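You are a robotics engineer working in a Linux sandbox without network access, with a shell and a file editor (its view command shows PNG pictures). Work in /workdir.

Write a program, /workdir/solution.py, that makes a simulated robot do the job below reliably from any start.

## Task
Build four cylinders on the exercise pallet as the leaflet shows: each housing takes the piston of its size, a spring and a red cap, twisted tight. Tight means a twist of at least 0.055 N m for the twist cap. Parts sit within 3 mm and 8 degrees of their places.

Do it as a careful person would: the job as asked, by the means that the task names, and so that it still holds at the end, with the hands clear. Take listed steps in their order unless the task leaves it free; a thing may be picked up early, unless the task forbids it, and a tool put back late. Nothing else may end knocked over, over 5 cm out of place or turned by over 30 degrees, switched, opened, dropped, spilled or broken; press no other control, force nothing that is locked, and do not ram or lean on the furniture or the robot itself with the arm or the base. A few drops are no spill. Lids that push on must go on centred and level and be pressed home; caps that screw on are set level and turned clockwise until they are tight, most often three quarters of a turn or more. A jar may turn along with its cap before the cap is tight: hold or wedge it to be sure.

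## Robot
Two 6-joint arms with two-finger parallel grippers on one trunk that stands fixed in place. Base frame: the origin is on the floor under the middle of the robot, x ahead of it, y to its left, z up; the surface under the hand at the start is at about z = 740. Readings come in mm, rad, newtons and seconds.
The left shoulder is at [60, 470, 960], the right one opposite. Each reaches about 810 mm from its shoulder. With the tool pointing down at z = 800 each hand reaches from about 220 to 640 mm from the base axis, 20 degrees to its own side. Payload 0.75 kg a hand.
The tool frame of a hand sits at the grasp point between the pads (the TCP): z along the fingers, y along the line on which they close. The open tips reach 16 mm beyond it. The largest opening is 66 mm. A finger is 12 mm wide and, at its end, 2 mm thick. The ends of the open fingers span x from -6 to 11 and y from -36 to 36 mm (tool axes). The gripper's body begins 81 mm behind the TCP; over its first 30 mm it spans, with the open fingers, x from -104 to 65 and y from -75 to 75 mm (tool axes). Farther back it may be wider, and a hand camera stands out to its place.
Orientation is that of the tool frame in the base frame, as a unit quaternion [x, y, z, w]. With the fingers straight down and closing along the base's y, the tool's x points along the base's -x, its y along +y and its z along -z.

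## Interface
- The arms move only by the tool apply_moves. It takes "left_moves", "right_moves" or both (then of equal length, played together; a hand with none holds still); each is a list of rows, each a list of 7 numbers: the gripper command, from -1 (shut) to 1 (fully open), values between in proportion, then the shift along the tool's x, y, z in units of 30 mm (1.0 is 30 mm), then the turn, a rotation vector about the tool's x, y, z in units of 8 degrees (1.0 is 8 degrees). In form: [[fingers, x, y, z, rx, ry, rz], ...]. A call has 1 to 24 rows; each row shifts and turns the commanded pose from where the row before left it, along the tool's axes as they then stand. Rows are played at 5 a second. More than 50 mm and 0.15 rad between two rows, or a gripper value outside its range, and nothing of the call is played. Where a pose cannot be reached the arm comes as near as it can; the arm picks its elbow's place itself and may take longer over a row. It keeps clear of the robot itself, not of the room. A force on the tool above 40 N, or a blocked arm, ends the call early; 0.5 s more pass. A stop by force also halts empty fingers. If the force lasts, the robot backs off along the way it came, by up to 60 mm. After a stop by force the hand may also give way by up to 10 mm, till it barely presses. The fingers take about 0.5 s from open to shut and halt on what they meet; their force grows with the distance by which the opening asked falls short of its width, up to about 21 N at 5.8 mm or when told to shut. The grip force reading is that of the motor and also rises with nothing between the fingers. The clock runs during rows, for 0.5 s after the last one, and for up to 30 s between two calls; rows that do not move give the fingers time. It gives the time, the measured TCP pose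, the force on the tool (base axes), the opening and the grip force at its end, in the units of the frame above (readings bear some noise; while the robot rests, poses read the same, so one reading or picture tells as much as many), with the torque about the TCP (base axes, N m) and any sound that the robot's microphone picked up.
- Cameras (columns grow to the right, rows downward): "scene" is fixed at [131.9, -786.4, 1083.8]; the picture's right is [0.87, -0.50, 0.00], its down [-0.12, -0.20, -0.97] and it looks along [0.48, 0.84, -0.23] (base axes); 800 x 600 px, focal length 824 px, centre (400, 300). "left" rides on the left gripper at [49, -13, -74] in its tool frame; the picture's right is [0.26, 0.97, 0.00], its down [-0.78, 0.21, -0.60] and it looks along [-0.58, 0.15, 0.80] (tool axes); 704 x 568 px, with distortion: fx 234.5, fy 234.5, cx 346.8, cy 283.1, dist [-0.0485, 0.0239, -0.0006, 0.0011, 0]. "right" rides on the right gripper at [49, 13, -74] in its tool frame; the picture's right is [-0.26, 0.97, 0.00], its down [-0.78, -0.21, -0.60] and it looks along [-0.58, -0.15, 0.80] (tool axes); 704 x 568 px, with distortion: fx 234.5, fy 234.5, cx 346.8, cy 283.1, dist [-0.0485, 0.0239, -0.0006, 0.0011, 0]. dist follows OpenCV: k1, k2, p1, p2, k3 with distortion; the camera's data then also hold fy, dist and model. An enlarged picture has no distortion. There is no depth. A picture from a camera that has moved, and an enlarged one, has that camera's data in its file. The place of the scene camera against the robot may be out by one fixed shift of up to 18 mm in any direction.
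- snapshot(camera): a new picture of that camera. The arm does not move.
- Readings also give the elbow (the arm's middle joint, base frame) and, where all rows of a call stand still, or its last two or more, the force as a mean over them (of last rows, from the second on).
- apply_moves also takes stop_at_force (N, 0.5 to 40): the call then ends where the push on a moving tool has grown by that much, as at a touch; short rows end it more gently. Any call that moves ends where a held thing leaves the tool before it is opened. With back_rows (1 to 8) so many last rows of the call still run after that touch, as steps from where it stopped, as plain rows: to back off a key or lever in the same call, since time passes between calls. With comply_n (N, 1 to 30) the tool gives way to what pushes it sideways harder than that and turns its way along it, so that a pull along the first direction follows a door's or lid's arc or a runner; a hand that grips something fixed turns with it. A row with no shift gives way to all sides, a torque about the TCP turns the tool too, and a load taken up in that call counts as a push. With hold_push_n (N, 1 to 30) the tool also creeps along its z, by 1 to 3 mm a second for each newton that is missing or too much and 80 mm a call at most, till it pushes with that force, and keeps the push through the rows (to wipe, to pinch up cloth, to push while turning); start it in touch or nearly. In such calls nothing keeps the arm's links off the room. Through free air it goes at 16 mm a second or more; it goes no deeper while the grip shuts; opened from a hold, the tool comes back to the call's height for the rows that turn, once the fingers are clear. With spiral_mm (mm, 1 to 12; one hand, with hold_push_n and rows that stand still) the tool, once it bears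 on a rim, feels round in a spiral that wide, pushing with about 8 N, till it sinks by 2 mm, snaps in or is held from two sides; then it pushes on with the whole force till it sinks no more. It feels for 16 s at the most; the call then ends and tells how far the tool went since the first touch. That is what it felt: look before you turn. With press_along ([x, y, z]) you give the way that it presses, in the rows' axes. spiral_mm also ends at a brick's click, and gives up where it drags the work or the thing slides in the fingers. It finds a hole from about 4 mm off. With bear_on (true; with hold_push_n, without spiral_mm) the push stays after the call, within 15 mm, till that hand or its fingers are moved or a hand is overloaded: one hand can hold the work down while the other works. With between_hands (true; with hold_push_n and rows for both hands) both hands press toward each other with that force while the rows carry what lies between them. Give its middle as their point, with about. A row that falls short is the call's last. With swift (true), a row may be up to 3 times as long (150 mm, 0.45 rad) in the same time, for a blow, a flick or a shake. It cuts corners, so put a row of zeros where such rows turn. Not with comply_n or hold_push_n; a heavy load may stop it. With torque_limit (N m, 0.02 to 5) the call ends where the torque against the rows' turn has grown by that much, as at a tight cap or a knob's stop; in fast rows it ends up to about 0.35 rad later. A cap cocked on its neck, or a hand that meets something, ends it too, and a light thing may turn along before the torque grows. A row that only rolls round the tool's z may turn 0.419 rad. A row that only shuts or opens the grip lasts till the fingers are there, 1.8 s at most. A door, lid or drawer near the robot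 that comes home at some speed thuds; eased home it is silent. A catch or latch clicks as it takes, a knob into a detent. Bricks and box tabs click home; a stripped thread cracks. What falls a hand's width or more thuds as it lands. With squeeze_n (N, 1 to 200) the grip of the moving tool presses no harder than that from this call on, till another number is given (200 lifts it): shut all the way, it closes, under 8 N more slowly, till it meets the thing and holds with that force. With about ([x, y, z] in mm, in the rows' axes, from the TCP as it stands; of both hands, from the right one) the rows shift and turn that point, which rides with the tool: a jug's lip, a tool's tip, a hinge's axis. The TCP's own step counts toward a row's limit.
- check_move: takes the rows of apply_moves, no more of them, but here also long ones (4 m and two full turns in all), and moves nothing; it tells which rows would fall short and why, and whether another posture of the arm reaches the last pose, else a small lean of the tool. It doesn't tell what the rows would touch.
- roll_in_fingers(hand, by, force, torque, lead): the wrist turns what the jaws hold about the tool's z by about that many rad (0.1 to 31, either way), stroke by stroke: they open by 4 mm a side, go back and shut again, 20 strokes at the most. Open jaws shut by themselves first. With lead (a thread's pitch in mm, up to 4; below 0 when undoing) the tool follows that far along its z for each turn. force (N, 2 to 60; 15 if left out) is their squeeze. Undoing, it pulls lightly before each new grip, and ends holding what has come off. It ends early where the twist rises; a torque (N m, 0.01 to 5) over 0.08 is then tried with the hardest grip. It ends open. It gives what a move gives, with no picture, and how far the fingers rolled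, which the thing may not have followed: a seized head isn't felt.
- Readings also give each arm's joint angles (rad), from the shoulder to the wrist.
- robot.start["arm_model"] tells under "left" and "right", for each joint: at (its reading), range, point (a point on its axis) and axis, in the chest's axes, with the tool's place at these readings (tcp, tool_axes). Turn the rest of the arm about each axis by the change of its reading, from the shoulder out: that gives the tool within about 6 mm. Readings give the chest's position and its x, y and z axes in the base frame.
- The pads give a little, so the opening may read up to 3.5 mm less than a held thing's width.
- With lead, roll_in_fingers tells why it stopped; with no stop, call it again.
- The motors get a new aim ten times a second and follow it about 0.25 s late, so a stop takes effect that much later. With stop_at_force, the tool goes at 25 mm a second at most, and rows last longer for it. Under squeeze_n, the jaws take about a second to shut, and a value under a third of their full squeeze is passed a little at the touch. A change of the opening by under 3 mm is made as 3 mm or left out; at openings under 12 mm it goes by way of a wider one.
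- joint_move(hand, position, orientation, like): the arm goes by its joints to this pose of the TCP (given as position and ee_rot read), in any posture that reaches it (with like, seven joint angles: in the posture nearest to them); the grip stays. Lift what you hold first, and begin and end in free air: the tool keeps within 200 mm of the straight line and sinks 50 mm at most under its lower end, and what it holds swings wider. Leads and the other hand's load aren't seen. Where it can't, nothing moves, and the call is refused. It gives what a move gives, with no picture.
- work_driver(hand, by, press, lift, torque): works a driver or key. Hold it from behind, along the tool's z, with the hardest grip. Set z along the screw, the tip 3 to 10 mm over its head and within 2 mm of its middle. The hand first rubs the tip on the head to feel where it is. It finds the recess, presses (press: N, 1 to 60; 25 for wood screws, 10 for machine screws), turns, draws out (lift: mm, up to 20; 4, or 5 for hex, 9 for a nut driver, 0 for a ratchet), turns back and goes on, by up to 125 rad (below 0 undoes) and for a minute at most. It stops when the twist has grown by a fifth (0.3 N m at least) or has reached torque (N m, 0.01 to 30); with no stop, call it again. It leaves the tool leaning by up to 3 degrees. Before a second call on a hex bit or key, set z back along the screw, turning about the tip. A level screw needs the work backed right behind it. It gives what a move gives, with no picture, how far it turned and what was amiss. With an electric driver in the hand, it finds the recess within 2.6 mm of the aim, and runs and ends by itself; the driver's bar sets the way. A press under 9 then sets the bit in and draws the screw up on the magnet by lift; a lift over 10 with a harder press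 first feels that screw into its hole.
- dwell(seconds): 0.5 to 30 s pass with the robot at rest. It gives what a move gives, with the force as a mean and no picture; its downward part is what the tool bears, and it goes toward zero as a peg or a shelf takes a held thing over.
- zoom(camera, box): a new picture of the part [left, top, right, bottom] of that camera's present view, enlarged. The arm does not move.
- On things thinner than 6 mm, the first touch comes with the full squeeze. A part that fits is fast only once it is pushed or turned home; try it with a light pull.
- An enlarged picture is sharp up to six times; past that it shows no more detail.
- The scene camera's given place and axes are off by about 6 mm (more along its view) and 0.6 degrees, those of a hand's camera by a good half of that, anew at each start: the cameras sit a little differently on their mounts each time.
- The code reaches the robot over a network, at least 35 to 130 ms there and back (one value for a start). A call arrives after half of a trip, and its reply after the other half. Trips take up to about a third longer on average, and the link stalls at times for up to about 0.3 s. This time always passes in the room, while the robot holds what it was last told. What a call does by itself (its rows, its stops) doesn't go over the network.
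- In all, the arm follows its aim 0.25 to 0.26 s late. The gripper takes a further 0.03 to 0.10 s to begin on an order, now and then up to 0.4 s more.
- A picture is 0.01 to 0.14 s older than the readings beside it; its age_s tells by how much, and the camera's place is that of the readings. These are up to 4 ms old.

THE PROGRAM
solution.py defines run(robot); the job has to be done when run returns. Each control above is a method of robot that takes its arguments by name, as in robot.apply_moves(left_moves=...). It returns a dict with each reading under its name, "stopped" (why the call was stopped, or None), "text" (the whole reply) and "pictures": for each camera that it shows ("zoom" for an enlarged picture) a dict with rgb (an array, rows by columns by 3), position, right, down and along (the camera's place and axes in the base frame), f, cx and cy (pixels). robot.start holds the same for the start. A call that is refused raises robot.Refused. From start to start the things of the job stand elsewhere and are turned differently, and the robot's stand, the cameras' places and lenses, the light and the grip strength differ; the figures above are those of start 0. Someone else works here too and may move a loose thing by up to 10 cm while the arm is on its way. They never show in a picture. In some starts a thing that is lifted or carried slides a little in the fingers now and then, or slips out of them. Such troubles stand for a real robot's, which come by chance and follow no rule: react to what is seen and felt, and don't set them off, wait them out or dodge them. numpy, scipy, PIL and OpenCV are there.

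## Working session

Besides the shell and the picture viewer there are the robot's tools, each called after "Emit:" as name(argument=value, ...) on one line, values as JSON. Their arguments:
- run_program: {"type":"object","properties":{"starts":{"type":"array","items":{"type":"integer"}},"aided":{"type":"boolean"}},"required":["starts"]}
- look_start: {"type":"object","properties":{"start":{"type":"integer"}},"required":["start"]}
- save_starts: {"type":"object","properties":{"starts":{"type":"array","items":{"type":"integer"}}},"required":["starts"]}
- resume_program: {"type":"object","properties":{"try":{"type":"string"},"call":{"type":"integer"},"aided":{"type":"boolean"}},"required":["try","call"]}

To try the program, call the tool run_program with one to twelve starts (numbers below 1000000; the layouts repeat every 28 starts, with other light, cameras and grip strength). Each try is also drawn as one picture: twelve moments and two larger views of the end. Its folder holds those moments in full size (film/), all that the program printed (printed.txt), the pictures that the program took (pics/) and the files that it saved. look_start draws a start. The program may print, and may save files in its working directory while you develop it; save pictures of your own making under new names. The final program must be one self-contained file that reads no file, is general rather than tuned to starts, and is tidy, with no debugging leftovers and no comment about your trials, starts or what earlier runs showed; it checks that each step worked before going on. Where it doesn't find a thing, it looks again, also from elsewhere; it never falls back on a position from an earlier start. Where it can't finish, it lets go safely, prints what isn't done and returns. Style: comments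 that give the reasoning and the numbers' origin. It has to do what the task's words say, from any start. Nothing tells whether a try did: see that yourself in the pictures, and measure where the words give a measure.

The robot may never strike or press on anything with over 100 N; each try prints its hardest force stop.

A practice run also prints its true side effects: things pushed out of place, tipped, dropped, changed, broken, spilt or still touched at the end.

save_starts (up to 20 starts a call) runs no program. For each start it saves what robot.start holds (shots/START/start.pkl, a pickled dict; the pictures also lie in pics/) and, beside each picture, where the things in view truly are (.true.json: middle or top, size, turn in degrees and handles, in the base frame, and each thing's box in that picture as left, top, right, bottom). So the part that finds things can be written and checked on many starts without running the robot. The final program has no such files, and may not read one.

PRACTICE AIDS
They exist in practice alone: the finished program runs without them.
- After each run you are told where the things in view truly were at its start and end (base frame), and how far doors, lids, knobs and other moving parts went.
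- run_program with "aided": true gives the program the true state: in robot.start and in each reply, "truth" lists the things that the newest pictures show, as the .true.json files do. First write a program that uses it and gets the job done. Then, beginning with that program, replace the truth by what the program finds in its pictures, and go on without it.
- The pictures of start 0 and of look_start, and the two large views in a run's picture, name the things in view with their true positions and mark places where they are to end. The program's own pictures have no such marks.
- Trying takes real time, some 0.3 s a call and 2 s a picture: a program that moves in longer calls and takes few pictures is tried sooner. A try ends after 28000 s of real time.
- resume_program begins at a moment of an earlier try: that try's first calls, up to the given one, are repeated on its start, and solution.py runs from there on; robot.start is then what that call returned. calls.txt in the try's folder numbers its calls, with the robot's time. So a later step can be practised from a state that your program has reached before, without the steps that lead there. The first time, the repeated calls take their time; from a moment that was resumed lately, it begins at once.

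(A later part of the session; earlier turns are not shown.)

```bash
cd /workdir; cat src/a_base.py src/d_arm.py src/e_room.py
```

```text
import itertools
from contextlib import suppress
from dataclasses import dataclass
from functools import cache
from operator import itemgetter

import cv2
import numpy as np
from numpy.lib.stride_tricks import sliding_window_view
from scipy.optimize import least_squares
from scipy.spatial import ConvexHull
from scipy.spatial.transform import Rotation

# ---------------------------------------------------------------- geometry

UP = np.array([0.0, 0.0, 1.0])
DEG = np.pi / 180
norm = np.linalg.norm
SCORE = itemgetter(0)  # fits and options are tuples that begin with their score or cost


def unit(v):
    v = np.asarray(v, float)
    return v / np.maximum(norm(v, axis=-1, keepdims=True), 1e-12)


def rot(v):
    """The rotation matrix of a rotation vector."""
    return cv2.Rodrigues(np.asarray(v, float))[0]


def rotvec(R):
    return Rotation.from_matrix(R).as_rotvec()


def angle(a, b):
    return np.arccos(np.clip(unit(a) @ unit(b), -1, 1))


def swing(a, b):
    """The least rotation that takes direction a to direction b."""
    return rot(unit(np.cross(a, b)) * angle(a, b))


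def pose(R=np.eye(3), p=(0, 0, 0)):
    T = np.eye(4)
    T[:3, :3], T[:3, 3] = R, p
    return T


def inv(T):
    return pose(T[:3, :3].T, -T[:3, :3].T @ T[:3, 3])


def apply(T, P):
    return np.asarray(P, float) @ T[:3, :3].T + T[:3, 3]


def shifted(T, d):
    return pose(T[:3, :3], T[:3, 3] + d)


def turned(T, R, about):
    return pose(R @ T[:3, :3], about + R @ (T[:3, 3] - about))


def level(az):
    return np.array([np.cos(az), np.sin(az), 0.0])


def between(A, B, t):
    """The pose a share t of the way from A to B."""
    return pose(A[:3, :3] @ rot(t * rotvec(A[:3, :3].T @ B[:3, :3])), A[:3, 3] + t * (B[:3, 3] - A[:3, 3]))


def apart(A, B):
    """The distance and the angle between two poses."""
    return norm(A[:3, 3] - B[:3, 3]), norm(rotvec(A[:3, :3].T @ B[:3, :3]))


# DEV-BEGIN
np.set_printoptions(precision=1, suppress=True, linewidth=200)
SHOWN = [0]
QUIET = [False]
ROBOT = [None]


def note(*a):
    with open("log.txt", "a") as f:
        print("#%d" % getattr(ROBOT[0], "n", 0), *[("%.2f" % x if isinstance(x, (float, np.floating)) else x) for x in a], file=f)


def show(v, items, name, extra=None):
    if QUIET[0]:
        return
    im = v.rgb[:, :, ::-1].copy()
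    for S, T in items:
        for u in v.outline(S, T)[1][::2]:
            cv2.circle(im, tuple(np.round(u * 16).astype(int)), 14, (255, 0, 255), -1, cv2.LINE_AA, 4)
    n = getattr(ROBOT[0], "n", 0)
    cv2.imwrite(f"x{n:04d}_{name.replace(' ', '_')}.jpg", im, [cv2.IMWRITE_JPEG_QUALITY, 80])
    import pickle
    if KEEP[0]:
        np.savez(f"x{n:04d}_{name}", png=cv2.imencode(".png", v.rgb)[1], f=v.f, centre=v.centre, camera=v.camera, table=v.table,
                 rest=np.frombuffer(pickle.dumps(([(NAME(S), T) for S, T in v.covers], [(NAME(S), T) for S, T in items], extra)), np.uint8))


KEEP = [True]
NAMES = {}


def NAME(S):
    return NAMES.get(id(S)) or getattr(S, 'width', None)

# DEV-END
from c_parts import *  # DEV
# ---------------------------------------------------------------- the arms
# Lengths as robot.start["arm_model"] gives them. All six joints are counted
# here alike for both arms: three about z, three about y.

SHOULDER = {"left": np.array([60.0, 470, 960]), "right": np.array([60.0, -470, 960])}
UPPER, FORE, WRIST = np.array([59.55, 0, 300]), 300.0, 199.7
TIP = pose(p=(2.5, 0, 16))  # the hand's frame in the tool's
# The joints' ends, and the ranges for planning: these leave room for corrections,
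# and keep the elbow and the wrist from getting straight.
ENDS = np.array([[-3.05, -1.81, 0.22, -3.05, 0.02, -3.05], [3.05, 1.22, 3.1, 3.05, 2.19, 3.05]])
RANGES = np.array([[-2.7, -1.7, 0.48, -2.7, 0.25, -2.7], [2.7, 1.18, 2.95, 2.7, 2.1, 2.7]])
# A joint moves only once its aim leads it by its band of friction (rad), and
# bears a load by leading further (N m per rad). Both are from the readings.
BAND = np.array([2.0, 17, 10.5, 3.5, 3.5, 3.5]) / 1000
STIFFNESS = np.array([67.0, 235, 270, 15, 122, 10])


def about_y(a):
    return np.array([[np.cos(a), 0, np.sin(a)], [0, 1, 0], [-np.sin(a), 0, np.cos(a)]])


def about_z(a):
    return np.array([[np.cos(a), -np.sin(a), 0], [np.sin(a), np.cos(a), 0], [0, 0, 1]])


def forward(side, q):
    A = about_z(q[0]) @ about_y(q[1])
    B = A @ about_y(q[2])
    R = B @ about_z(q[3]) @ about_y(q[4]) @ about_z(q[5])
    return pose(R, SHOULDER[side] + A @ UPPER + B[:, 2] * FORE + R[:, 2] * WRIST)


def inverse(side, T):
    """The joints for a pose of the tool; out of reach, the elbow is straight."""
    w = T[:3, 3] - T[:3, 2] * WRIST - SHOULDER[side]
    upper, kink = norm(UPPER), np.arctan2(UPPER[0], UPPER[2])
    bend = np.arccos(np.clip((w @ w - upper ** 2 - FORE ** 2) / (2 * upper * FORE), -1, 1))
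    az = np.arctan2(w[1], w[0])
    lift = np.arctan2(np.hypot(*w[:2]), w[2]) - np.arctan2(FORE * np.sin(bend), upper + FORE * np.cos(bend))
    M = (about_z(az) @ about_y(lift + bend)).T @ T[:3, :3]
    return np.array([az, lift - kink, bend + kink, np.arctan2(M[1, 2], M[0, 2]),
                     np.arccos(np.clip(M[2, 2], -1, 1)), np.arctan2(M[2, 1], -M[2, 0])])


def within(q, bounds):
    return (q > bounds[0]).all() and (q < bounds[1]).all()


def leaning(az, lean, roll=0.0):
    """Axes of a hand that points down, leaning toward az, its camera below."""
    return about_z(az) @ about_y(np.pi - lean) @ about_z(roll)


def camera_of(picture):
    axes = np.c_[picture["right"], picture["down"], picture["along"]]
    return pose(Rotation.from_matrix(axes).as_matrix(), picture["position"])


class Mishap(Exception):
    """Something went wrong that another try may mend."""


class Arm:
    def __init__(self, robot, side):
        self.robot, self.side = robot, side
        self.errors = np.zeros(12)  # joint offsets, turn of the camera, shift of the shoulder
        self.read(robot.start)
        self.lens = {k: v for k, v in robot.start["pictures"][side].items() if k != "rgb"}
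        self.size = np.array(robot.start["pictures"][side]["rgb"].shape[1::-1], float)
        self.given_mount = inv(self.hand) @ camera_of(self.lens)
        self.aim, self.opening = forward(side, self.q), 66.0
        self.sag = np.array([0, -0.012, 0, 0, -0.002, 0])  # the middle of each band, learnt as it goes
        self.way = np.zeros(6)  # the way each joint last moved
        self.adrift = False
        self.home = pose(leaning(0, 0), [330, 0.7 * SHOULDER[side][1], 900])
        self.table = np.full(3, 128.0)  # the table's colour in its camera
        self.held = None  # the part in the fingers, its pose in the hand's frame

    def read(self, reply):
        """The joints are worked out from the tool's pose, which reads finer than they do."""
        R = Rotation.from_quat(reply[self.side + "_ee_rot"]).as_matrix()
        self.q = inverse(self.side, pose(R, reply[self.side + "_position"]))
        self.width = reply[self.side + "_width"]
        self.reply = reply

    def hand_at(self, q, errors=None):
        e = self.errors if errors is None else errors
        return shifted(forward(self.side, q + e[:6]), e[9:]) @ TIP

    def mount(self, errors=None):
        return pose(rot((self.errors if errors is None else errors)[6:9])) @ self.given_mount

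    @property
    def hand(self):
        return self.hand_at(self.q)

    @property
    def load(self):
        """The held part, in the base frame."""
        return Part(self.held.kind, self.hand @ self.held.pose)

    def joints(self, H):
        return inverse(self.side, shifted(H @ inv(TIP), -self.errors[9:])) - self.errors[:6]

    def reaches(self, H):
        return within(self.joints(H), RANGES)

    def bearing(self, p):
        """The azimuth of a point, seen from the shoulder."""
        return np.arctan2(p[1] - SHOULDER[self.side][1], p[0] - SHOULDER[self.side][0])

    def slant(self, p, outward=0.6):
        """A way down to p, per mm of height, on which waist, shoulder and elbow
        all keep moving, so that none rests somewhere within its band."""
        return outward * (level(self.bearing(p)) + level(self.bearing(p) + np.pi / 2) / 3) - UP

    def play(self, aims, **options):
        """Send the tool's commanded pose through these poses, a row to each."""
        poses, rows = [self.aim], []
        for T in aims:
            d, a = apart(poses[-1], T)
            n = int(max(d / 48, a / 0.14)) + 1  # a row's limits are 50 mm and 0.15 rad
            poses += [between(poses[-1], T, (k + 1) / n) for k in range(n)]
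        for A, B in zip(poses, poses[1:]):
            if not within(inverse(self.side, B), ENDS):
                raise Mishap("a joint would come to its end")
            step = inv(A) @ B
            rows.append([float(x) for x in (self.opening / 33 - 1, *step[:3, 3] / 30, *rotvec(step[:3, :3]) / (8 * DEG))])
        for k in range(0, len(rows), 24):
            self.read(self.robot.apply_moves(**{self.side + "_moves": rows[k:k + 24]}, **options))
            self.aim = poses[min(k + 24, len(rows))]
            if self.reply["stopped"]:
                self.halted()
            if "out of reach" in self.reply["text"]:
                self.fall_short()

    def aim_for(self, q):
        return forward(self.side, np.clip(q, ENDS[0] + 0.01, ENDS[1] - 0.01))

    def halted(self):
        """After a stop the commanded pose is the measured one."""
        self.aim, self.way = self.aim_for(self.q), np.zeros(6)
        raise Mishap(self.reply["stopped"])

    def fall_short(self):
        """The robot has then changed its commanded pose, which can only be guessed until anchor sets it."""
        self.aim, self.way, self.adrift = self.aim_for(self.q + self.sag), np.zeros(6), True
        raise Mishap("the arm fell short")

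    def anchor(self):
        """Set the commanded pose outright. The hand must be in free air."""
        quaternion = Rotation.from_matrix(self.aim[:3, :3]).as_quat()
        self.read(self.robot.joint_move(hand=self.side, position=self.aim[:3, 3].tolist(), orientation=quaternion.tolist(),
                                        like=self.reply[self.side + "_joint angles"]))
        self.adrift = False
        if self.reply["stopped"]:
            self.halted()

    def follow(self, path):
        """Lead the joints along a path of readings."""
        aims, last = [], self.q
        for q in path:
            moving = abs(q - last) > 0.0009
            self.way = np.where(moving, np.sign(q - last), self.way)
            last = np.where(moving, q, last)
            aims.append(self.aim_for(q + self.sag + self.way * BAND))
        self.play(aims + aims[-1:])
        if abs(path[-1] - self.q).max() > 0.045: note("LAG", self.side, (path[-1] - self.q) * 1e3, self.q, self.reply["text"][:60].replace("\n", " "))  # DEV
        if abs(path[-1] - self.q).max() > 0.08 and not self.adrift:  # friction makes half of that at the most
            self.fall_short()
        self.sag += 0.15 * np.clip(path[-1] - self.q, -0.02, 0.02)

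    def arc(self, q, lift=0.0):
        """Joints on the way to q, easing in and out at 5 rows a second. The
        shoulder rises by lift (rad) first, and comes down last."""
        d, a = apart(self.hand, self.hand_at(q))
        n = int(max(d / 30, a / 0.09, abs(q - self.q).max() / 0.12) + 25 * lift) + 2
        t = np.linspace(0, 1, n + 1)[1:, None]
        along = (1 - np.cos(np.pi * t)) / 2
        if lift:
            along = (1 - np.cos(np.pi * np.clip(1.25 * t - 0.125, 0, 1))) / 2
        return list(self.q + (q - self.q) * along - lift * np.sin(np.pi * t) * np.eye(6)[1])

    def line(self, A, B, step):
        """Joints on the straight way from A to B, step mm apart."""
        d, a = apart(A, B)
        n = int(max(d / step, a / 0.06)) + 1
        return [self.joints(between(A, B, (k + 1) / n)) for k in range(n)]

    def glide(self, H, step=6.0):
        self.follow(self.line(self.hand, H, step))

    def rise(self, height):
        self.glide(shifted(self.hand, UP * height), 5)

    @property
    def lag(self):
        """How far the hand is above its command. Each mm that it grows at a touch is about 0.7 N."""
        return self.hand[2, 3] - self.aim[2, 3]

    def shift(self, d, step=3.0):
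        """Shift the command alone: the wrist's aims then pick up no noise."""
        n = int(norm(d) / step) + 1
        self.play([shifted(self.aim, np.multiply(d, (k + 1) / n)) for k in range(n)])

    def home_in(self, H, way, bounds, point=(0, 0, 0)):
        """Bring a point of the hand down the way to where H has it. A small correcting step would leave
        some joints stuck and jerk others, so after a miss it backs off and comes
        down again with its command corrected. True once it is within bounds (outward, sideways, up)."""
        def missing():
            return apply(self.hand, point) - apply(H, point)

        if missing()[2] > 10:
            self.glide(shifted(H, -10 * way))
        for _ in range(7):
            # A good part of each miss is chance, so it is corrected by two thirds.
            end = shifted(self.aim, -missing() * (1 if missing()[2] > 6 else 0.67))
            aims = [shifted(end, -way * h) for h in (14, 10, 6.5, 3.5, 1.2, 0)]
            if missing()[2] > 6:
                aims = aims[2:]
            else:  # each joint's aim has to cross its band before the joint turns back
                now = inverse(self.side, self.aim)
                back = inverse(self.side, aims[0]) - now
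                slack = np.clip(4 * back, -2 * BAND, 2 * BAND) - [0, 0.004, 0, 0, 0, 0]
                aims = [forward(self.side, now + slack + back * t) for t in (0.3, 0.7, 1)] + aims
            self.play(aims)
            miss = missing() @ about_z(self.bearing(H[:3, 3]))
            note("    home", miss)  # DEV
            if (abs(miss) < bounds).all():
                return True
        return False

    def bearing_down(self, H, force, onward=None):
        """The aim at which the hand stands at H and presses straight down with
        this force, its joints on the point of moving toward the pose onward."""
        q = self.joints(H)
        lever = np.array([H[2, 3] - self.hand_at(q + 1e-4 * e)[2, 3] for e in np.eye(6)]) * 10  # in m
        way = 0 if onward is None else np.clip((self.joints(onward) - q) / 0.002, -1, 1)
        return forward(self.side, q + self.sag + way * np.minimum(BAND, 0.008) + force * lever / STIFFNESS)

    def twist(self, p):
        """The torque on the tool about the upright through p, in N m; it includes the joints' friction."""
        lever = ((self.hand @ inv(TIP))[:3, 3] - p) / 1000
        return (self.reply[self.side + "_ft_torque"] + np.cross(lever, self.reply[self.side + "_force"]))[2]

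    def fingers(self, opening, squeeze=200):
        self.opening = min(opening, 66.0)
        self.play([self.aim] * 3, squeeze_n=squeeze)

    def look(self, point=None, half=None):
        """A picture; given a point, enlarged to half mm on each side of it."""
        if point is None:
            picture = self.robot.snapshot(camera=self.side)["pictures"][self.side]
        else:
            L = self.lens
            d = apply(inv(self.hand @ self.mount()), point)
            across = unit(np.cross([0, 1, 0], d))
            rim = [d + s * half * v for v in (across, unit(np.cross(d, across))) for s in (1, -1)]
            K = np.array([[L["f"], 0, L["cx"]], [0, L["fy"], L["cy"]], [0, 0, 1]])
            uv = cv2.projectPoints(np.array(rim), np.zeros(3), np.zeros(3), K, np.array(L["dist"]))[0][:, 0]
            box = self.size * np.clip((np.ptp(uv, axis=0) / self.size).max(), 1 / 6, 0.99)  # sharp up to six times
            corner = np.clip((uv.min(0) + uv.max(0) - box) / 2, 0, self.size - box - 0.01)
            picture = self.robot.zoom(camera=self.side, box=[float(x) for x in (*corner, *corner + box)])["pictures"]["zoom"]
        view = View(picture, self.hand @ self.mount(), self.table)
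        view.covers = [(Fingers(self.width), self.hand)]
        return view
from d_arm import *  # DEV
# ---------------------------------------------------------------- keeping clear

# The pallet in its holder, as three boxes: half length, half width and top.
HOLDER = ((105, 82, 753), (100, 75, 775), (84, 58, PLATE))
WALL = 595.0  # the table ends at a wall 600 mm to the left of the pallet's middle
BODY = 155.0  # check_move finds the hand clear of the robot's body when all of it is ahead of this x


@cache
def hand_points(width):
    """Points on the hand's skin. Past the fingers, the sizes are those given
    for the gripper's body and seen in the scene camera's pictures, with 3 mm to spare."""
    P = []
    for side, d in itertools.product((1, -1), (0, 3, 6, 10, 15, 21, 28, 36, 46, 60)):
        C = np.array(finger_corners(side, width, d)[4:])
        P += [*C, *(C[:2] + C[2:]) / 2]
    for xs, half, zs in (((33, 65), 31, (-73, -104)),  # the camera
                         ((-33, 28), 78, (-94, -127)),  # the rails
                         ((-109, -70), 28, (-119, -165)),  # the bracket across from the camera
                         ((-35, 35), 35, (-170, -250))):  # the wrist
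        P += itertools.product(xs, np.linspace(-half, half, 7), zs)
    return np.array(P, float)


class Room:
    """What the hands must keep clear of."""

    def __init__(self):
        self.pallet = None
        self.loose = []
        self.built = {pocket: [] for pocket in POCKETS}
        self.tried = []  # the hand's poses in the grasps made for the present step

    @property
    def parts(self):
        return sum(self.built.values(), self.loose)

    def floor(self, pocket):
        return apply(self.pallet, [*POCKETS[pocket], -POCKET])

    def tried_on(self, part):
        return [H for H in self.tried if norm(H[:3, 3] - part.middle) < 25]

    def fixtures(self, P):
        """The distance of each point from the holder, the leaflet, the wall and the robot's body."""
        Q = apply(inv(self.pallet), P)
        gaps = [outside((abs(Q[:, :2]) - [length, width]).max(1), P[:, 2] - top) for length, width, top in HOLDER]
        # The leaflet stands 190 mm or more behind the pallet's middle and leans back by 30 degrees.
        front = (190 - Q[:, 0]) * np.cos(30 * DEG) + (P[:, 2] - TABLE) * np.sin(30 * DEG)
        return np.min(gaps + [outside(abs(Q[:, 1]) - 200, front), WALL - Q[:, 1], P[:, 0] - BODY], 0)

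    def clearance(self, P, spare=()):
        """The least distance of these points from all but the spared parts."""
        gaps = [P[:, 2].min() - TABLE, self.fixtures(P).min()]
        gaps += [part.distance(P) for part in self.parts
                 if part not in spare and norm(P - part.middle, axis=1).min() < 50]
        return min(gaps)

    def covers(self, spare=()):
        """The parts that may hide others in a picture."""
        return [(part.kind.shape, part.pose) for part in self.parts if part not in spare]
```

```bash
cd /workdir; cat src/h_planning.py
```

```text
from g_calibration import *  # DEV
# ---------------------------------------------------------------- planning
# The fingers always close across a part's axis. What counts then is the pitch,
# the angle between the hand and that axis: it is the hand's lean once the part
# is upright, and the far pockets are within reach only with a good lean.

PRESS = 22.0  # N on a cap while it is turned; with the joints' friction it stays short of the stop at 40
SPREAD = 28  # the fingers' opening on a cap's top, which leaves each 4 mm to its edge
STAGES = ((-175, 0), (-175, -65), (-175, 65), (-230, 0))  # bare table that both arms reach, from the pallet


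@dataclass
class Grasp:
    cost: float
    arm: Arm
    hand: np.ndarray
    way: np.ndarray  # the way in, per mm of height
    opening: float


def gripping(kind, turn, pitch, past):
    """The hand's pose in the part's frame."""
    R = leaning(turn, pitch)
    return pose(R, UP * kind.grip + R[:, 2] * past)


def carrying(X, foot, az, tilt, toward):
    """The pose of a hand that leans toward az and puts the foot of a part
    held as X there, the part's top tipped toward another azimuth."""
    R = swing(X[:3, 2], UP)
    R = rot(tilt * level(toward + np.pi / 2)) @ about_z(az + np.pi / 2 - np.arctan2(R[1, 1], R[0, 1])) @ R
    return pose(R, foot - R @ X[:3, 3])


def strain(arm, H):
    """A cost for a pose: the forearm's roll is the softest joint, near a straight wrist
    or elbow small steps take large turns, and a hand turned round comes in backward."""
    q = arm.joints(H)
    return 1.2 * abs(q[3]) + 7 * max(0, 0.45 - q[4]) + 4 * max(0, 0.9 - q[2]) + 0.8 * max(0, abs(q[5]) - 0.8)


def reaches_along(arm, H, way):
    return all(arm.reaches(shifted(H, -way * back)) for back in (-3, 40))


def way_in(room, arm, kind, X, pocket):
    """The best (cost, azimuth of the hand) for setting in a part held as X; None if there is none."""
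    floor, options = room.floor(pocket), []
    for turn in np.arange(-70, 71, 10) * DEG:
        az = arm.bearing(floor) + turn
        H = carrying(X, floor + UP * kind.safe, az, kind.dip, arm.bearing(floor))
        lean = angle(H[:3, 2], -UP) / DEG  # past 50 degrees the camera is too low to see into the housing
        if lean < 50 and reaches_along(arm, H, arm.slant(floor)):
            options.append((2 * abs(turn) + strain(arm, H) + 0.4 * max(0, lean - 40), az, H))
    for cost, az, H in sorted(options, key=SCORE):
        if room.clearance(apply(H, hand_points(kind.width + 14)), room.built[pocket]) > 3:
            return cost, az
    return None


def frames(part):
    """The part's frame with its y level; for a spring, with either end as its top."""
    axis = part.pose[:3, 2]
    for z in (axis, -axis) if part.kind is SPRING else (axis,):
        y = unit(np.cross(UP, z)) if abs(z[2]) < 0.9999 else np.array([0, 1.0, 0])
        yield pose(np.c_[np.cross(y, z), y, z], part.middle - z * part.kind.middle[2])


def approach(room, arm, part, H):
    """The best way in and opening for the hand's pose H, as a Grasp; None if it would hit something."""
    p, best = H[:3, 3], None
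    ways = arm.slant(p), arm.slant(p, 0.3), H[:3, 2] / -H[2, 2], -UP
    for (i, way), (j, spare) in itertools.product(enumerate(ways), enumerate((16, 11, 7))):
        cost = 0.4 * i + 0.6 * j
        if (best and cost >= best.cost) or not reaches_along(arm, H, way):
            continue
        P = apply(H, hand_points(part.kind.width + spare))
        P = np.concatenate([P - way * back for back in (0, 4, 8, 13, 19, 27, 38)])
        hard, soft = room.clearance(P, [part]), part.headroom(P)
        own = part.distance(P)
        # The edge of the board or a hose only nudges a finger aside.
        cost += 2.5 * max(0, 4 - hard) + 1.5 * max(0, 3 - soft) + 1.5 * max(0, 3.5 - own)
        if hard > 1 and soft > -4 and own > 1 and (not best or cost < best.cost):
            best = Grasp(cost, arm, H, way, part.kind.width + spare)
    return best


def plan(room, arms, part, pocket):
    """The best grasp on a part that is meant for this pocket; None if there is none."""
    kind, options = part.kind, []
    for arm in arms:
        # Straight in if it can be, and with some degrees to spare; else by way of
        # the table, where a part can be stood up, or at the least turned round.
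        direct = {pitch: way_in(room, arm, kind, inv(gripping(kind, 0, pitch * DEG, kind.past)), pocket) for pitch in range(5, 60, 5)}
        onward = {pitch: 22 for pitch in range(-110, 111, 10)}
        onward |= {pitch: 12 + 0.2 * max(0, abs(pitch - 25) - 30) for pitch in range(-30, 71, 5)}
        onward |= {pitch: route[0] + (12, 1, 0)[sum(bool(direct.get(pitch + d)) for d in (-5, 5))]
                   for pitch, route in direct.items() if route}
        for F, turn, pitch in itertools.product(frames(part), range(0, 360, 15), onward):
            H = F @ gripping(kind, turn * DEG, pitch * DEG, kind.past)
            lean = angle(H[:3, 2], -UP)
            if lean > 53 * DEG or abs(H[2, 1]) > 0.52:  # the camera or a fingertip would touch the table
                continue
            if abs(F[2, 2]) < 0.5:  # on a lying part, a leaning fingertip reaches low enough with its corner
                H = F @ gripping(kind, turn * DEG, pitch * DEG, kind.past * (1 - np.sin(lean) - abs(H[2, 1])))
            if arm.reaches(H):
                again = sum(apart(H, failed)[1] < 25 * DEG for failed in room.tried_on(part))
                cost = onward[pitch] + strain(arm, H) + 8 * abs(H[2, 1]) + 2 * abs(lean - 22 * DEG) + 5 * again
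                options.append((cost, arm, H))
    best = None
    for cost, arm, H in sorted(options, key=SCORE):
        if best and cost >= best.cost:
            break
        grasp = approach(room, arm, part, H)
        if grasp and (not best or grasp.cost + cost < best.cost):
            best = grasp
            best.cost += cost
    return best


def way_down(room, arms, arm, pocket):
    """The hand's pose that sets the held part down on the table for a better
    grasp: on its foot, or so nearly that it rights itself, or else lying."""
    kind, X = arm.held.kind, arm.held.pose
    stages = [apply(room.pallet, [x, y, TABLE - PLATE]) for x, y in STAGES]
    space = [min([70] + [norm(part.middle - p) for part in room.loose]) for p in stages]
    stages = [p for p, free in zip(stages, space) if free == max(space)]
    for tilt in (0, 6, 12, 18, kind.tilts[-1][0]):
        options = []
        for stage in stages if tilt < 45 else stages[:1]:
            poses = [carrying(X, stage, az, np.copysign(tilt * DEG, -X[0, 2]), az) for az in np.arange(0, 360, 20) * DEG]
            poses = [shifted(H, UP * (TABLE - Part(kind, H @ X).lowest)) for H in poses]
            poses = sorted((H for H in poses if reaches_along(arm, H, -UP)
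                            and room.clearance(apply(H, hand_points(kind.width + 14))) > 1.5), key=lambda H: strain(arm, H))
            for H in poses if tilt > 45 else poses[:1]:  # a standing part is the same from all sides
                grasp = plan(room, arms, Part(kind, H @ X if tilt > 45 else pose(p=stage)), pocket)
                options.append((strain(arm, H) + (grasp.cost if grasp else 99), H))
        if options:
            return min(options, key=SCORE)[1]
    return None


def lookout(room, arms, pocket):
    """An arm and its pose for a slanting look into a pocket's housing, between the fingers. The first arm is preferred."""
    top, options = room.floor(pocket) + 25 * UP, []
    for arm, lean in itertools.product(arms, range(15, 45, 5)):
        R = leaning(arm.bearing(top), lean * DEG)
        H = pose(R, top - 50 * R[:, 2])
        if arm.reaches(H):
            options.append((lean + 7 * arms.index(arm), arm, H))
    return min(options, key=SCORE)[1:]


def strokes(room, arms, pocket):
    """The arm, and its poses 4 degrees apart, for turning this pocket's cap by 52 degrees
    clockwise. The first arm is preferred. A leaning fingertip bears with its lower corner."""
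    top, options = apply(room.built[pocket][-1].pose, UP * CAP.shape.height), []
    for arm, lean, turn in itertools.product(arms, range(15, 50, 5), range(-30, 31, 10)):
        axes = [leaning(arm.bearing(top) + (turn + a) * DEG, lean * DEG) for a in range(26, -27, -4)]
        poses = [pose(R, top - R @ [5.05, 0, 0]) for R in axes]
        if all(reaches_along(arm, H, arm.slant(top)) and within(inverse(arm.side, arm.bearing_down(H, PRESS)), RANGES)
               and room.clearance(apply(H, hand_points(SPREAD)), room.built[pocket]) > 3 for H in (poses[0], poses[-1])):
            cost = max(strain(arm, H) for H in poses) + abs(turn * DEG) + abs(lean - 25) * DEG + 1.5 * arms.index(arm)
            options.append((cost, arm, poses))
    if not options:
        raise Unfinished("neither hand can twist a cap")
    return min(options, key=SCORE)[1:]
```

```bash
cd /workdir; cat src/i_job.py
```

```text
from h_planning import *  # DEV
# ---------------------------------------------------------------- the job

SLIGHTLY = ((0, 1), (9, 6))  # the tilts tried on a part whose pose is roughly known
TIGHT = 0.06  # N m, a little over the task's 0.055
OVERHEAD = 757.0  # the height at which parts are sought from above: the middle of one on a board


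class Job:
    def __init__(self, robot):
        self.arms = [Arm(robot, side) for side in ("left", "right")]
        self.arm = self.arms[0]  # the one at work; the other waits at home
        self.room = Room()
        self.blanks = []  # (kind, point, eye) of spots that a closer look did not bear out
        self.last_seen = {}  # where a part of each kind was before it went missing
        self.twists = {pocket: [] for pocket in LEAFLET}  # what each stroke on its cap felt
        self.misses = 0  # how often the held part has failed to go in

    # ------------------------------------------------------------ getting about

    def by_turn(self):
        """The arms, the one at work first."""
        return sorted(self.arms, key=lambda arm: arm is not self.arm)

    def travel(self, arm, H):
        """Take the hand to H over everything that is known or may be in the way."""
        if arm is not self.arm:
            self.travel(self.arm, self.arm.home)
            self.arm = arm
        P = hand_points(round(arm.opening if arm.held is None else arm.held.kind.width))
        if arm.held:
            P = np.r_[P, apply(arm.held.pose, arm.held.kind.skin)]
        ends = [apply(T, P) for T in (arm.hand, H)]
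        need = min(15, *map(self.room.clearance, ends)) - 1

        def clear(Q):
            # A part not yet seen may stand up to 785 high, so the hand climbs away from both ends.
            least = min(800, *(E[:, 2].min() + 0.4 * norm(Q[0, :2] - E[0, :2]) for E in ends))
            return Q[:, 2].min() > least - 3 and self.room.clearance(Q) > need

        for lift in (0, 0.05, 0.1, 0.15, 0.22, 0.3):
            path = arm.arc(arm.joints(H), lift)
            if all(clear(apply(arm.hand_at(q), P)) for q in path):
                break
        note("  travel", arm.side, H[:3, 3], "lift", lift, "rows", len(path), "q", arm.joints(H))  # DEV
        arm.follow(path)

    def recover(self):
        """After a mishap: keep what the fingers still hold, and get clear."""
        arm = self.arm
        if arm.held and not self.holds(arm):
            self.last_seen[arm.held.kind] = arm.hand[:3, 3]
            arm.held = None
        if arm.held is None:
            arm.fingers(max(arm.opening, arm.width + 12))
        if arm.hand[2, 3] < 860:
            with suppress(Mishap):  # a joint may be at its end
                arm.rise(30)
        if arm.adrift:
            arm.anchor()

    @staticmethod
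    def holds(arm):
        """The pads give by up to 3.5 mm."""
        return -4.5 < arm.width - arm.held.kind.width < 1.5

    # ------------------------------------------------------------ finding

    def missing(self):
        """The kinds of which some are still to be built in."""
        return {kind for pocket, kinds in LEAFLET.items() for kind in kinds[len(self.room.built[pocket]):]}

    def scan(self, point, wanted, least):
        """Look down on the table round a point and bring the list of loose parts
        up to date. Spots count from the score least. Gives the wanted parts seen."""
        point, room = np.array([*point[:2], OVERHEAD]), self.room
        arm = self.arms[int(point[1] < room.pallet[1, 3])]
        if abs(point[1] - room.pallet[1, 3]) < 80 and point[0] < room.pallet[0, 3]:
            arm = self.arm
        H = viewpoint(arm, point - room.pallet[:3, 1] * max(0, 110 + apply(inv(room.pallet), point)[1] - WALL))
        if H is None:
            return []
        self.travel(arm, H)
        view = arm.look()
        ground, found = Ground(view, point, 120), []
        show(view, [], "scan")  # DEV

        def shows_at(part):
            return view.eye + (part.middle - view.eye) * (OVERHEAD - view.eye[2]) / (part.middle[2] - view.eye[2])

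        for kind in [kind for kind in KINDS if kind in self.missing()]:
            spots = ground.spots(kind)
            old = [part for part in room.loose if part.kind is kind and ground.shows(shows_at(part), kind.spot + 10)]
            for part in old:
                here = any(norm(p - shows_at(part)) < 10 for _, p in spots)
                if not here or (kind is wanted and norm(part.middle - point) < 40):
                    room.loose.remove(part)  # gone, or about to be taken and so measured anew
            for score, p in spots:
                view.covers = [(part.kind.bulk, part.pose) for part in room.parts]
                known = any(part.kind is kind and norm(p - shows_at(part)) < 10 for part in room.loose)
                before = [part for part in old if norm(p - shows_at(part)) < 10]
                looks = [eye for k, q, eye in self.blanks if k is kind and norm(p - q) < 8]
                blank = len(looks) > 2 or any(norm(eye - view.eye) < 45 for eye in looks)
                if known or not view.shows(p[None])[0]:
                    continue
                # Many things look like a spring from afar, so unwanted ones count only where they may be in the way.
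                worth = score > least if kind is wanted else score > 0.6 and (kind is not SPRING or norm(p - point) < 60)
                if before or (worth and not blank and room.fixtures(p[None]) > 4):
                    part = self.recognise(arm, kind, p)
                    if part:
                        room.loose.append(part)
                        found.append(part)
                    else:
                        self.blanks.append((kind, p, view.eye))
        return [part for part in found if part.kind is wanted]

    def recognise(self, arm, kind, p):
        """The part that makes a spot at p, if an enlarged picture bears it out."""
        view = arm.look(p, 58)
        view.covers += self.room.covers()
        score, T = identify(view, kind, p)
        part = Part(kind, T)
        note("  recognise", kind.name, score, part.middle, "tilt", angle(T[:3, 2], UP) / DEG, "low", part.lowest, "tint", tinted(view, kind, T))  # DEV
        show(view, [(kind.shape, T)], "rec")  # DEV
        if score < CLEAR or tinted(view, kind, T) < 0.6 or not TABLE - 12 < part.lowest < BOARD + 20:
            return None
        view.covers.append((kind.bulk, T))
        part.gaps = Ground(view, np.array([*part.middle[:2], BOARD]), 45).gaps()
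        return settled(part)

    def seek(self, kind):
        """A loose part of this kind, just seen from straight above."""
        room = self.room
        for part in room.loose:
            if part.kind is kind and part.lowest > PLATE - 10:  # it has just missed its place
                return part
        side = -1 if kind in (SPRING, CAP) else 1  # where its board is
        grid = [(x, side * y) for y in (220, 370, -220, -370, 480, -480) for x in (-50, 110)]
        grid += [(-170, y) for y in (0, 180, -180, 360, -360)] + [(140, 0)]
        for least in (0.6, 0.3):
            places = [apply(room.pallet, [x, y, 0]) for x, y in grid]
            if kind in self.last_seen:  # it has been moved by 100 mm at the most, or has rolled
                near = [self.last_seen[kind] + [x, y, 0] for x, y in ((0, 0), (-80, 0), (0, 70), (0, -70), (70, 0))]
                places = near + sorted(places, key=lambda p: norm(p - near[0]))
            for _ in range(50):
                known = sorted((part for part in room.loose if part.kind is kind), key=self.order)
                if not known and not places:
                    break
                point = known[0].middle if known else places.pop(0)
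                for part in self.scan(point, kind, least):
                    if norm(part.middle[:2] - point[:2]) < 40:
                        self.last_seen.pop(kind, None)
                        return part
                if known:
                    note("  GONE", kind.name, point)  # DEV
                    room.loose = [part for part in room.loose if part is not known[0]]
                    places = [point + [x, y, 0] for x, y in ((-80, 0), (0, 70), (0, -70), (70, 0))] + places
            self.blanks = []
        raise Unfinished(f"no {kind.name} was found")

    def order(self, part):
        """Parts that gave no trouble come first, and of them the one just set down or else the nearest."""
        return len(self.room.tried_on(part)), norm(part.middle - apply(self.room.pallet, [*STAGES[0], 0]))

    def watch(self, arm, part, reach):
        """Measure a loose part from close by."""
        view = arm.look(part.middle, part.kind.shape.radius + reach + 14)
        view.covers += self.room.covers([part])
        score, T = sight(view, part.kind, part.pose, reach, SLIGHTLY, reach / 2)
        note("  watch", part.kind.name, score, "moved", apply(T, part.kind.middle) - part.middle, "tilt", angle(T[:3, 2], UP) / DEG, "low", Part(part.kind, T).lowest)  # DEV
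        show(view, [(part.kind.shape, T)], "watch")  # DEV
        if score < CLEAR - 0.1:
            self.room.loose.remove(part)
            self.last_seen[part.kind] = part.middle
            raise Mishap(f"the {part.kind.name} is not where it was")
        part.pose = T
        settled(part)

    def measure_held(self, arm, sunk=False):
        """Measure how the part sits in the fingers. It can only slide, or swing about the line
        between them; as it mostly has done neither, another pose must fit clearly better."""
        part, kind = arm.held, arm.held.kind
        view = arm.look(arm.load.middle, kind.shape.radius + 24)
        view.covers += self.room.covers()
        prior = arm.load.pose  # DEV
        score, T = view.find(kind.shape, [arm.load.pose], 2.5, 0.4)
        if sunk:  # with its foot hidden in the housing, the fit cannot tell its distance
            T = arm.load.pose
        if score < CLEAR:
            for a in (0,) if sunk else range(-60, 61, 20):
                other, S = sight(view, kind, turned(arm.load.pose, rot(arm.hand[:3, 1] * a * DEG), arm.hand[:3, 3]), 8, SLIGHTLY, 4)
                X = inv(arm.hand) @ S
                if other > max(score + 0.1, CLEAR) and abs(apply(X, kind.middle)[1]) < 1.5:
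                    score, T = other, S
        X = inv(arm.hand) @ T
        note("  held", score, "slid", X[:3, 3] - part.pose[:3, 3], "swung", angle(X[:3, 2], part.pose[:3, 2]) / DEG, "pitch", angle(X[:3, 2], -UP) / DEG, "w", arm.width, "y", apply(X, UP * kind.grip)[1])  # DEV
        show(view, [(part.kind.shape, T)], "held", (prior, arm.hand))  # DEV
        if score < CLEAR / 2 or not self.holds(arm):
            raise Mishap(f"the {kind.name} is not in the fingers as it was")
        if score > CLEAR - 0.05:
            part.pose = X

    # ------------------------------------------------------------ taking and setting down

    def take(self, part, pocket):
        kind = part.kind
        for _ in range(3):
            grasp = plan(self.room, self.arms, part, pocket)
            if grasp is None:
                self.room.tried.append(pose(p=part.middle))
                raise Mishap(f"no way to grasp the {kind.name}")
            arm, H, way = grasp.arm, grasp.hand, grasp.way
            note(" grasp", arm.side, "cost", grasp.cost, "lean", np.arccos(-H[2, 2]) / DEG, "pitch", angle(-H[:3, 2], part.pose[:3, 2]) / DEG, "way", way, "open", grasp.opening)  # DEV
            self.room.tried.append(H)
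            arm.opening = grasp.opening
            # The part is sure to show between the fingers only from straight behind the grasp.
            behind = shifted(H, 40 * H[:3, 2] / H[2, 2])
            self.travel(arm, behind if arm.reaches(behind) else shifted(H, -40 * way))
            middle, axis = part.middle, part.pose[:3, 2]
            self.watch(arm, part, 16)
            if angle(axis, part.pose[:3, 2]) < 9 * DEG:
                break
            self.room.tried.pop()
        H = turned(shifted(H, part.middle - middle), swing(axis, part.pose[:3, 2]), part.middle)
        if apart(arm.hand, shifted(H, -40 * way))[0] > 12:
            arm.glide(shifted(H, -36 * way), 10)
        offset, height = H[:3, 3] - part.middle, 1.2 if kind is CAP or abs(axis[2]) < 0.5 else 2.0
        for _ in range(3):
            arm.home_in(pose(H[:3, :3], part.middle + offset), way, (2.0, 2.0, height))
            self.watch(arm, part, 5)
            miss = arm.hand[:3, 3] - part.middle - offset
            if norm(miss[:2]) < 2.8 and abs(miss[2]) < height + 0.5:
                break
        else:
            raise Mishap(f"the hand did not get to the {kind.name}")
        arm.fingers(0, kind.squeeze)
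        note("  shut", "miss", miss, "w", arm.width)  # DEV
        X = inv(arm.hand) @ part.pose
        X[1, 3] -= apply(X, kind.middle)[1]  # the fingers have centred it
        if kind is SPRING and X[2, 2] > 0:  # its top is the end toward the hand
            X = X @ pose(about_y(np.pi), 2 * kind.middle)
        arm.held = Part(kind, X)
        self.room.loose.remove(part)
        if not self.holds(arm):
            arm.held, arm.opening = None, grasp.opening
            self.room.loose.append(part)
            raise Mishap(f"the fingers did not close on the {kind.name}")
        arm.rise(32)

    def release(self, arm):
        """Open the fingers and lift them off. Gives the part, where it was let go."""
        part = arm.load
        arm.held = None
        arm.fingers(part.kind.width + 14, part.kind.squeeze)
        arm.rise(28)
        return part

    def set_down(self, arm, pocket):
        H = way_down(self.room, self.arms, arm, pocket)
        if H is None:
            raise Unfinished(f"there is no place to set the {arm.held.kind.name} down")
        self.travel(arm, shifted(H, 25 * UP))
        self.measure_held(arm)

        arm.glide(shifted(arm.hand, UP * (TABLE + 7 - arm.load.lowest)), 4)
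        lag = arm.lag
        while arm.load.lowest > TABLE + 0.6 and arm.lag < lag + 2:
            arm.shift(-UP * np.clip(arm.load.lowest - TABLE, 1, 2.5))
        note("  set down", arm.load.lowest - TABLE, "tilt", angle(arm.load.pose[:3, 2], UP) / DEG)  # DEV
        self.room.loose.append(self.release(arm))

    # ------------------------------------------------------------ building

    def see_housing(self, arm, pocket, other):
        """The foot of the pocket's housing, as a picture from here has it: its 0.7 mm of play
        and the arm's remaining error, about as much, then cancel. The part other may hide some of it."""
        floor = self.room.floor(pocket)
        if not self.room.built[pocket]:
            return floor
        housing = self.room.built[pocket][0]
        view = arm.look(floor + 18 * UP, 40)
        view.covers += [(other.kind.bulk, other.pose)] + self.room.covers([housing])
        guesses = view.at_depths([pose(p=floor)], housing.kind.middle, (-2, 0, 2))
        score, T = view.find(housing.kind.shape, guesses, 3, 0.5, freedom=3)
        note("    housing", score, T[:3, 3] - floor, "n", len(view.last[0]))  # DEV
        show(view, [(housing.kind.shape, T)], "housing", housing.pose)  # DEV
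        housing.pose = T if score > 0.45 and norm(T[:3, 3] - floor) < 3.5 else pose(p=floor)
        return housing.pose[:3, 3]

    def insert(self, arm, pocket, az):
        """Bring the held part in short of its place with one edge low. That edge dips
        in, and as the part moves on, the wall that it meets centres it. True if it is in."""
        kind, floor = arm.held.kind, self.room.floor(pocket)
        way, bearing = arm.slant(floor), arm.bearing(floor)
        axes = about_z(bearing)  # outward, sideways, up
        drop = kind.hull[0][0] * np.sin(abs(kind.dip))  # of the low edge below the foot's middle
        # A spring has to pass over the rod first, and a cap over the housing's wall.
        entry = axes @ [-kind.short, -0.5, kind.mouth + drop + (2.4 if kind in (SPRING, CAP) else 1.6)]
        self.travel(arm, carrying(arm.held.pose, floor + entry - 22 * way, az, kind.dip, bearing))
        self.measure_held(arm)
        floor = self.see_housing(arm, pocket, arm.load)
        H = carrying(arm.held.pose, floor + entry, az, kind.dip, bearing)
        if not reaches_along(arm, H, way):
            return False  # the part has swung in the fingers
        arm.home_in(H, way, (1.0 if kind is SPRING else 1.4, 0.9, 1.2), arm.held.pose[:3, 3])

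        def foot():
            return (arm.load.pose[:3, 3] - floor) @ axes

        # Each step goes only onward, so that no joint has to cross its band. The arm also
        # sticks for a step in free air, so a halt counts as a touch only at the mouth.
        lag = arm.lag
        for _ in range(16):
            (x, y, z), push = foot(), arm.lag - lag
            note("    lower", foot(), "push", push)  # DEV
            resting = push > 1.3 and abs(z - kind.mouth) < drop + 0.3
            if z < kind.goal + 0.4 or push > 5 or (z < kind.safe and push > 1.5 and (x > 1.0 or not resting)):
                break
            down = 0.3 if resting and x < 1.0 else np.clip(z - kind.goal, 1, 2)
            out = 1.5 - x if resting else -x if z < kind.mouth + drop - 0.5 else 0
            arm.shift(axes @ [np.clip(out, 0.15 * down, 1.5), np.clip(-y - 0.3, 0, 0.6), -down])
        self.measure_held(arm, sunk=kind.mouth - kind.safe > 2)
        note("  down", foot(), "spare", kind.safe - foot()[2], "tilt", arm.load.pose[:2, 2] @ axes[:2, :2] / DEG)  # DEV
        return foot()[2] < kind.safe and norm(foot()[:2]) < 4

    def at_home(self, arm, pocket, kind):
        """The part in its place, if the picture shows it there."""
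        built = self.room.built[pocket]
        home = Part(kind, pose(p=self.room.floor(pocket) + UP * kind.seat))
        floor = self.see_housing(arm, pocket, home)
        view = arm.look(home.middle, 40)
        view.covers += self.room.covers(built[1:] if kind is not CAP else built)
        if kind in (SPRING, BLUE, BRASS):  # only the rod shows; if it stood too high, it would seem off centre
            rod = LEAFLET[pocket][1]
            seat = pose(p=floor + UP * rod.seat)
            score, T = view.find(ROD_ENDS[rod], [seat], 10, 0.3, freedom=2)
            good = score > 0.35 and apart(T, seat)[0] < 2.3
            if kind is SPRING:  # its wire is there, and it does not stand on the bore's rim
                good = good and wire_across(view, rod, T) and sight(view, kind, pose(p=floor + 24 * UP), 4, SLIGHTLY, 2)[0] < CLEAR
            show(view, [(ROD_ENDS[rod], T)], "seated", seat)  # DEV
        else:
            seat = pose(p=floor + UP * kind.seat)
            score, T = sight(view, kind, seat, 5, ((0, 1), (6, 6)), 2)
            off = T[:3, 3] - seat[:3, 3]
            good = score > 0.4 and norm(off[:2]) < 2.5 and abs(off[2]) < 2 and angle(T[:3, 2], UP) < 2.5 * DEG
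            show(view, [(kind.shape, T)], "seated", seat)  # DEV
        note(" seated?", kind.name, good, score, T[:3, 3] - seat[:3, 3], "tilt", angle(T[:3, 2], UP) / DEG)  # DEV
        if kind is CAP:  # the fingertips will be aimed by it
            home.pose[:2, 3] = T[:2, 3]
        return home if good else None

    def confirm(self, arm, pocket, kind):
        """Check on a part that should be home, from two places if need be. It then counts
        as built, or as loose where it is seen, or as missing."""
        room, floor = self.room, self.room.floor(pocket)
        part = self.at_home(arm, pocket, kind)
        if part is None:
            arm, H = lookout(room, self.by_turn(), pocket)
            arm.opening = 56
            self.travel(arm, H)
            part = self.at_home(arm, pocket, kind)
        if part:
            return room.built[pocket].append(part)
        view = arm.look(floor + UP * (kind.mouth + 8), 50)
        view.covers += room.covers()
        score, T = sight(view, kind, pose(p=floor + UP * kind.mouth), 14, SLIGHTLY + kind.tilts[1:], 5)
        note(" astray", score, T[:3, 3] - floor, "tilt", angle(T[:3, 2], UP) / DEG)  # DEV
        show(view, [(kind.shape, T)], "astray")  # DEV
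        if score > CLEAR - 0.1:
            room.loose.append(Part(kind, T))
        else:
            self.last_seen[kind] = floor

    def turn_cap(self, pocket):
        """One stroke with both fingertips pressed on the cap's top. A grip on its rim would take the
        housing along; this way the housing is wedged against the pocket's floor. Notes the twist
        felt in the stroke's first 39 degrees, in which a fresh cap still runs free: its stop is at 45."""
        built = self.room.built[pocket]
        top = apply(built[-1].pose, UP * CAP.shape.height)
        arm, poses = strokes(self.room, self.by_turn(), pocket)
        way, arm.opening = arm.slant(top), SPREAD
        self.travel(arm, shifted(poses[0], -22 * way))
        built.pop()
        self.confirm(arm, pocket, CAP)
        if built[-1].kind is not CAP:
            return
        shift = (built[-1].middle - top) * [1, 1, 0]
        poses = [shifted(H, shift) for H in poses]
        arm.opening = SPREAD
        if apart(arm.hand, poses[0])[0] > 40:
            self.travel(arm, shifted(poses[0], -22 * way))
        arm.home_in(shifted(poses[0], 2.5 * UP), way, (1.5, 1.5, 2))
        arm.play([arm.bearing_down(poses[0], PRESS * t) for t in (0.1, 0.25, 0.5, 0.75, 1, 1)])
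        aims, felt = [arm.bearing_down(H, PRESS, onward) for H, onward in zip(poses, poses[1:])], []
        for piece in (aims[:4], aims[4:7], aims[7:10], aims[10:]):
            arm.play(piece)
            felt.append(arm.twist(top + shift))
        H = arm.hand
        note("  twist", arm.side, "lean", np.arccos(-poses[0][2, 2]) / DEG, "drift", apply(H, [5.05, 0, 0]) - top - shift, "F", arm.reply[arm.side + "_force"][2], np.array(felt) * 100)  # DEV
        arm.play([arm.bearing_down(H, PRESS * t) for t in (0.5, 0)] + [arm.bearing_down(shifted(H, UP * z), 0) for z in (8, 16, 22)])
        self.twists[pocket].append(np.mean(felt[:3]))

    def gain(self, pocket):
        """The twist that the cap has taken at its stop: that of the last two strokes, less the first one's,
        which is all friction. Pressed as they are, the fingertips give about 0.11 N m before they slide."""
        felt = self.twists[pocket]
        return np.mean(felt[-2:]) - felt[0] if len(felt) >= 3 else 0.0

    def advance(self, pocket, step):
        """Do the next thing toward this step of the leaflet. True once it is done."""
        kind, built, arm = LEAFLET[pocket][step], self.room.built[pocket], self.arm
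        if len(built) > step:
            if kind is not CAP:
                return True
            if self.gain(pocket) < TIGHT and len(self.twists[pocket]) < 6:
                self.turn_cap(pocket)
                return False
            built.pop()
            self.confirm(arm, pocket, CAP)
            note(" GAIN", self.gain(pocket) * 100, len(self.twists[pocket]))  # DEV
            return len(built) > step
        self.twists[pocket] = []
        if arm.held is None:
            self.misses = 0
            self.take(self.seek(kind), pocket)
            return False
        route = way_in(self.room, arm, kind, arm.held.pose, pocket)
        if route is None or self.misses >= 4:
            self.set_down(arm, pocket)
        elif self.insert(arm, pocket, route[1]):
            self.release(arm)
            self.confirm(arm, pocket, kind)
        else:
            self.misses += 1
            arm.rise(25)
        return False

    def carry_out(self, pocket, step):
        shaken, self.room.tried = False, []
        for _ in range(50):
            try:
                if shaken:
                    self.recover()
                    shaken = False
                if self.advance(pocket, step):
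                    return
            except (Mishap, self.arm.robot.Refused) as mishap:
                note("MISHAP", mishap)  # DEV
                shaken = True
        raise Unfinished(f"the {LEAFLET[pocket][step].name} would not go into the {pocket} pocket")

    def work(self):
        if self.room.pallet is None:  # DEV
            self.room.pallet = calibrate(self.arms[::-1])  # DEV
        #FINAL self.room.pallet = calibrate(self.arms[::-1])
        for step, pocket in itertools.product(range(4), LEAFLET):
            if len(self.room.built[pocket]) > step:  # DEV
                continue  # DEV
            self.checkpoint(f"{step} {pocket}")  # DEV
            self.carry_out(pocket, step)
        self.checkpoint("end")  # DEV

    def leave(self):
        """Put down whatever is still held, and take the hand away."""
        arm = self.arm
        for _ in range(3):
            with suppress(Mishap, Unfinished, arm.robot.Refused):
                if arm.held or arm.adrift:
                    self.recover()
                if arm.held:
                    self.set_down(arm, next(iter(LEAFLET)))
                if self.room.pallet is None:
                    return sweep(arm, arm.home)
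                return self.travel(arm, arm.home)

    def report(self):
        for pocket, kinds in LEAFLET.items():
            lacking = [kind.name for kind in kinds[len(self.room.built[pocket]):]]
            if lacking:
                print(f"Not done: the {pocket} cylinder lacks its {', '.join(lacking)}.")
            elif self.gain(pocket) < TIGHT:
                print(f"Not sure: the {pocket} cap is on and was turned, but not felt to be tight.")
            else:
                print(f"The {pocket} cylinder is built; its cap took {self.gain(pocket):.2f} N m.")


def run(robot):
    job = Job(robot)
    try:
        job.work()
    except (Unfinished, Mishap, robot.Refused) as reason:
        print(f"Stopped: {reason}.")
    finally:
        job.leave()
        job.report()
```

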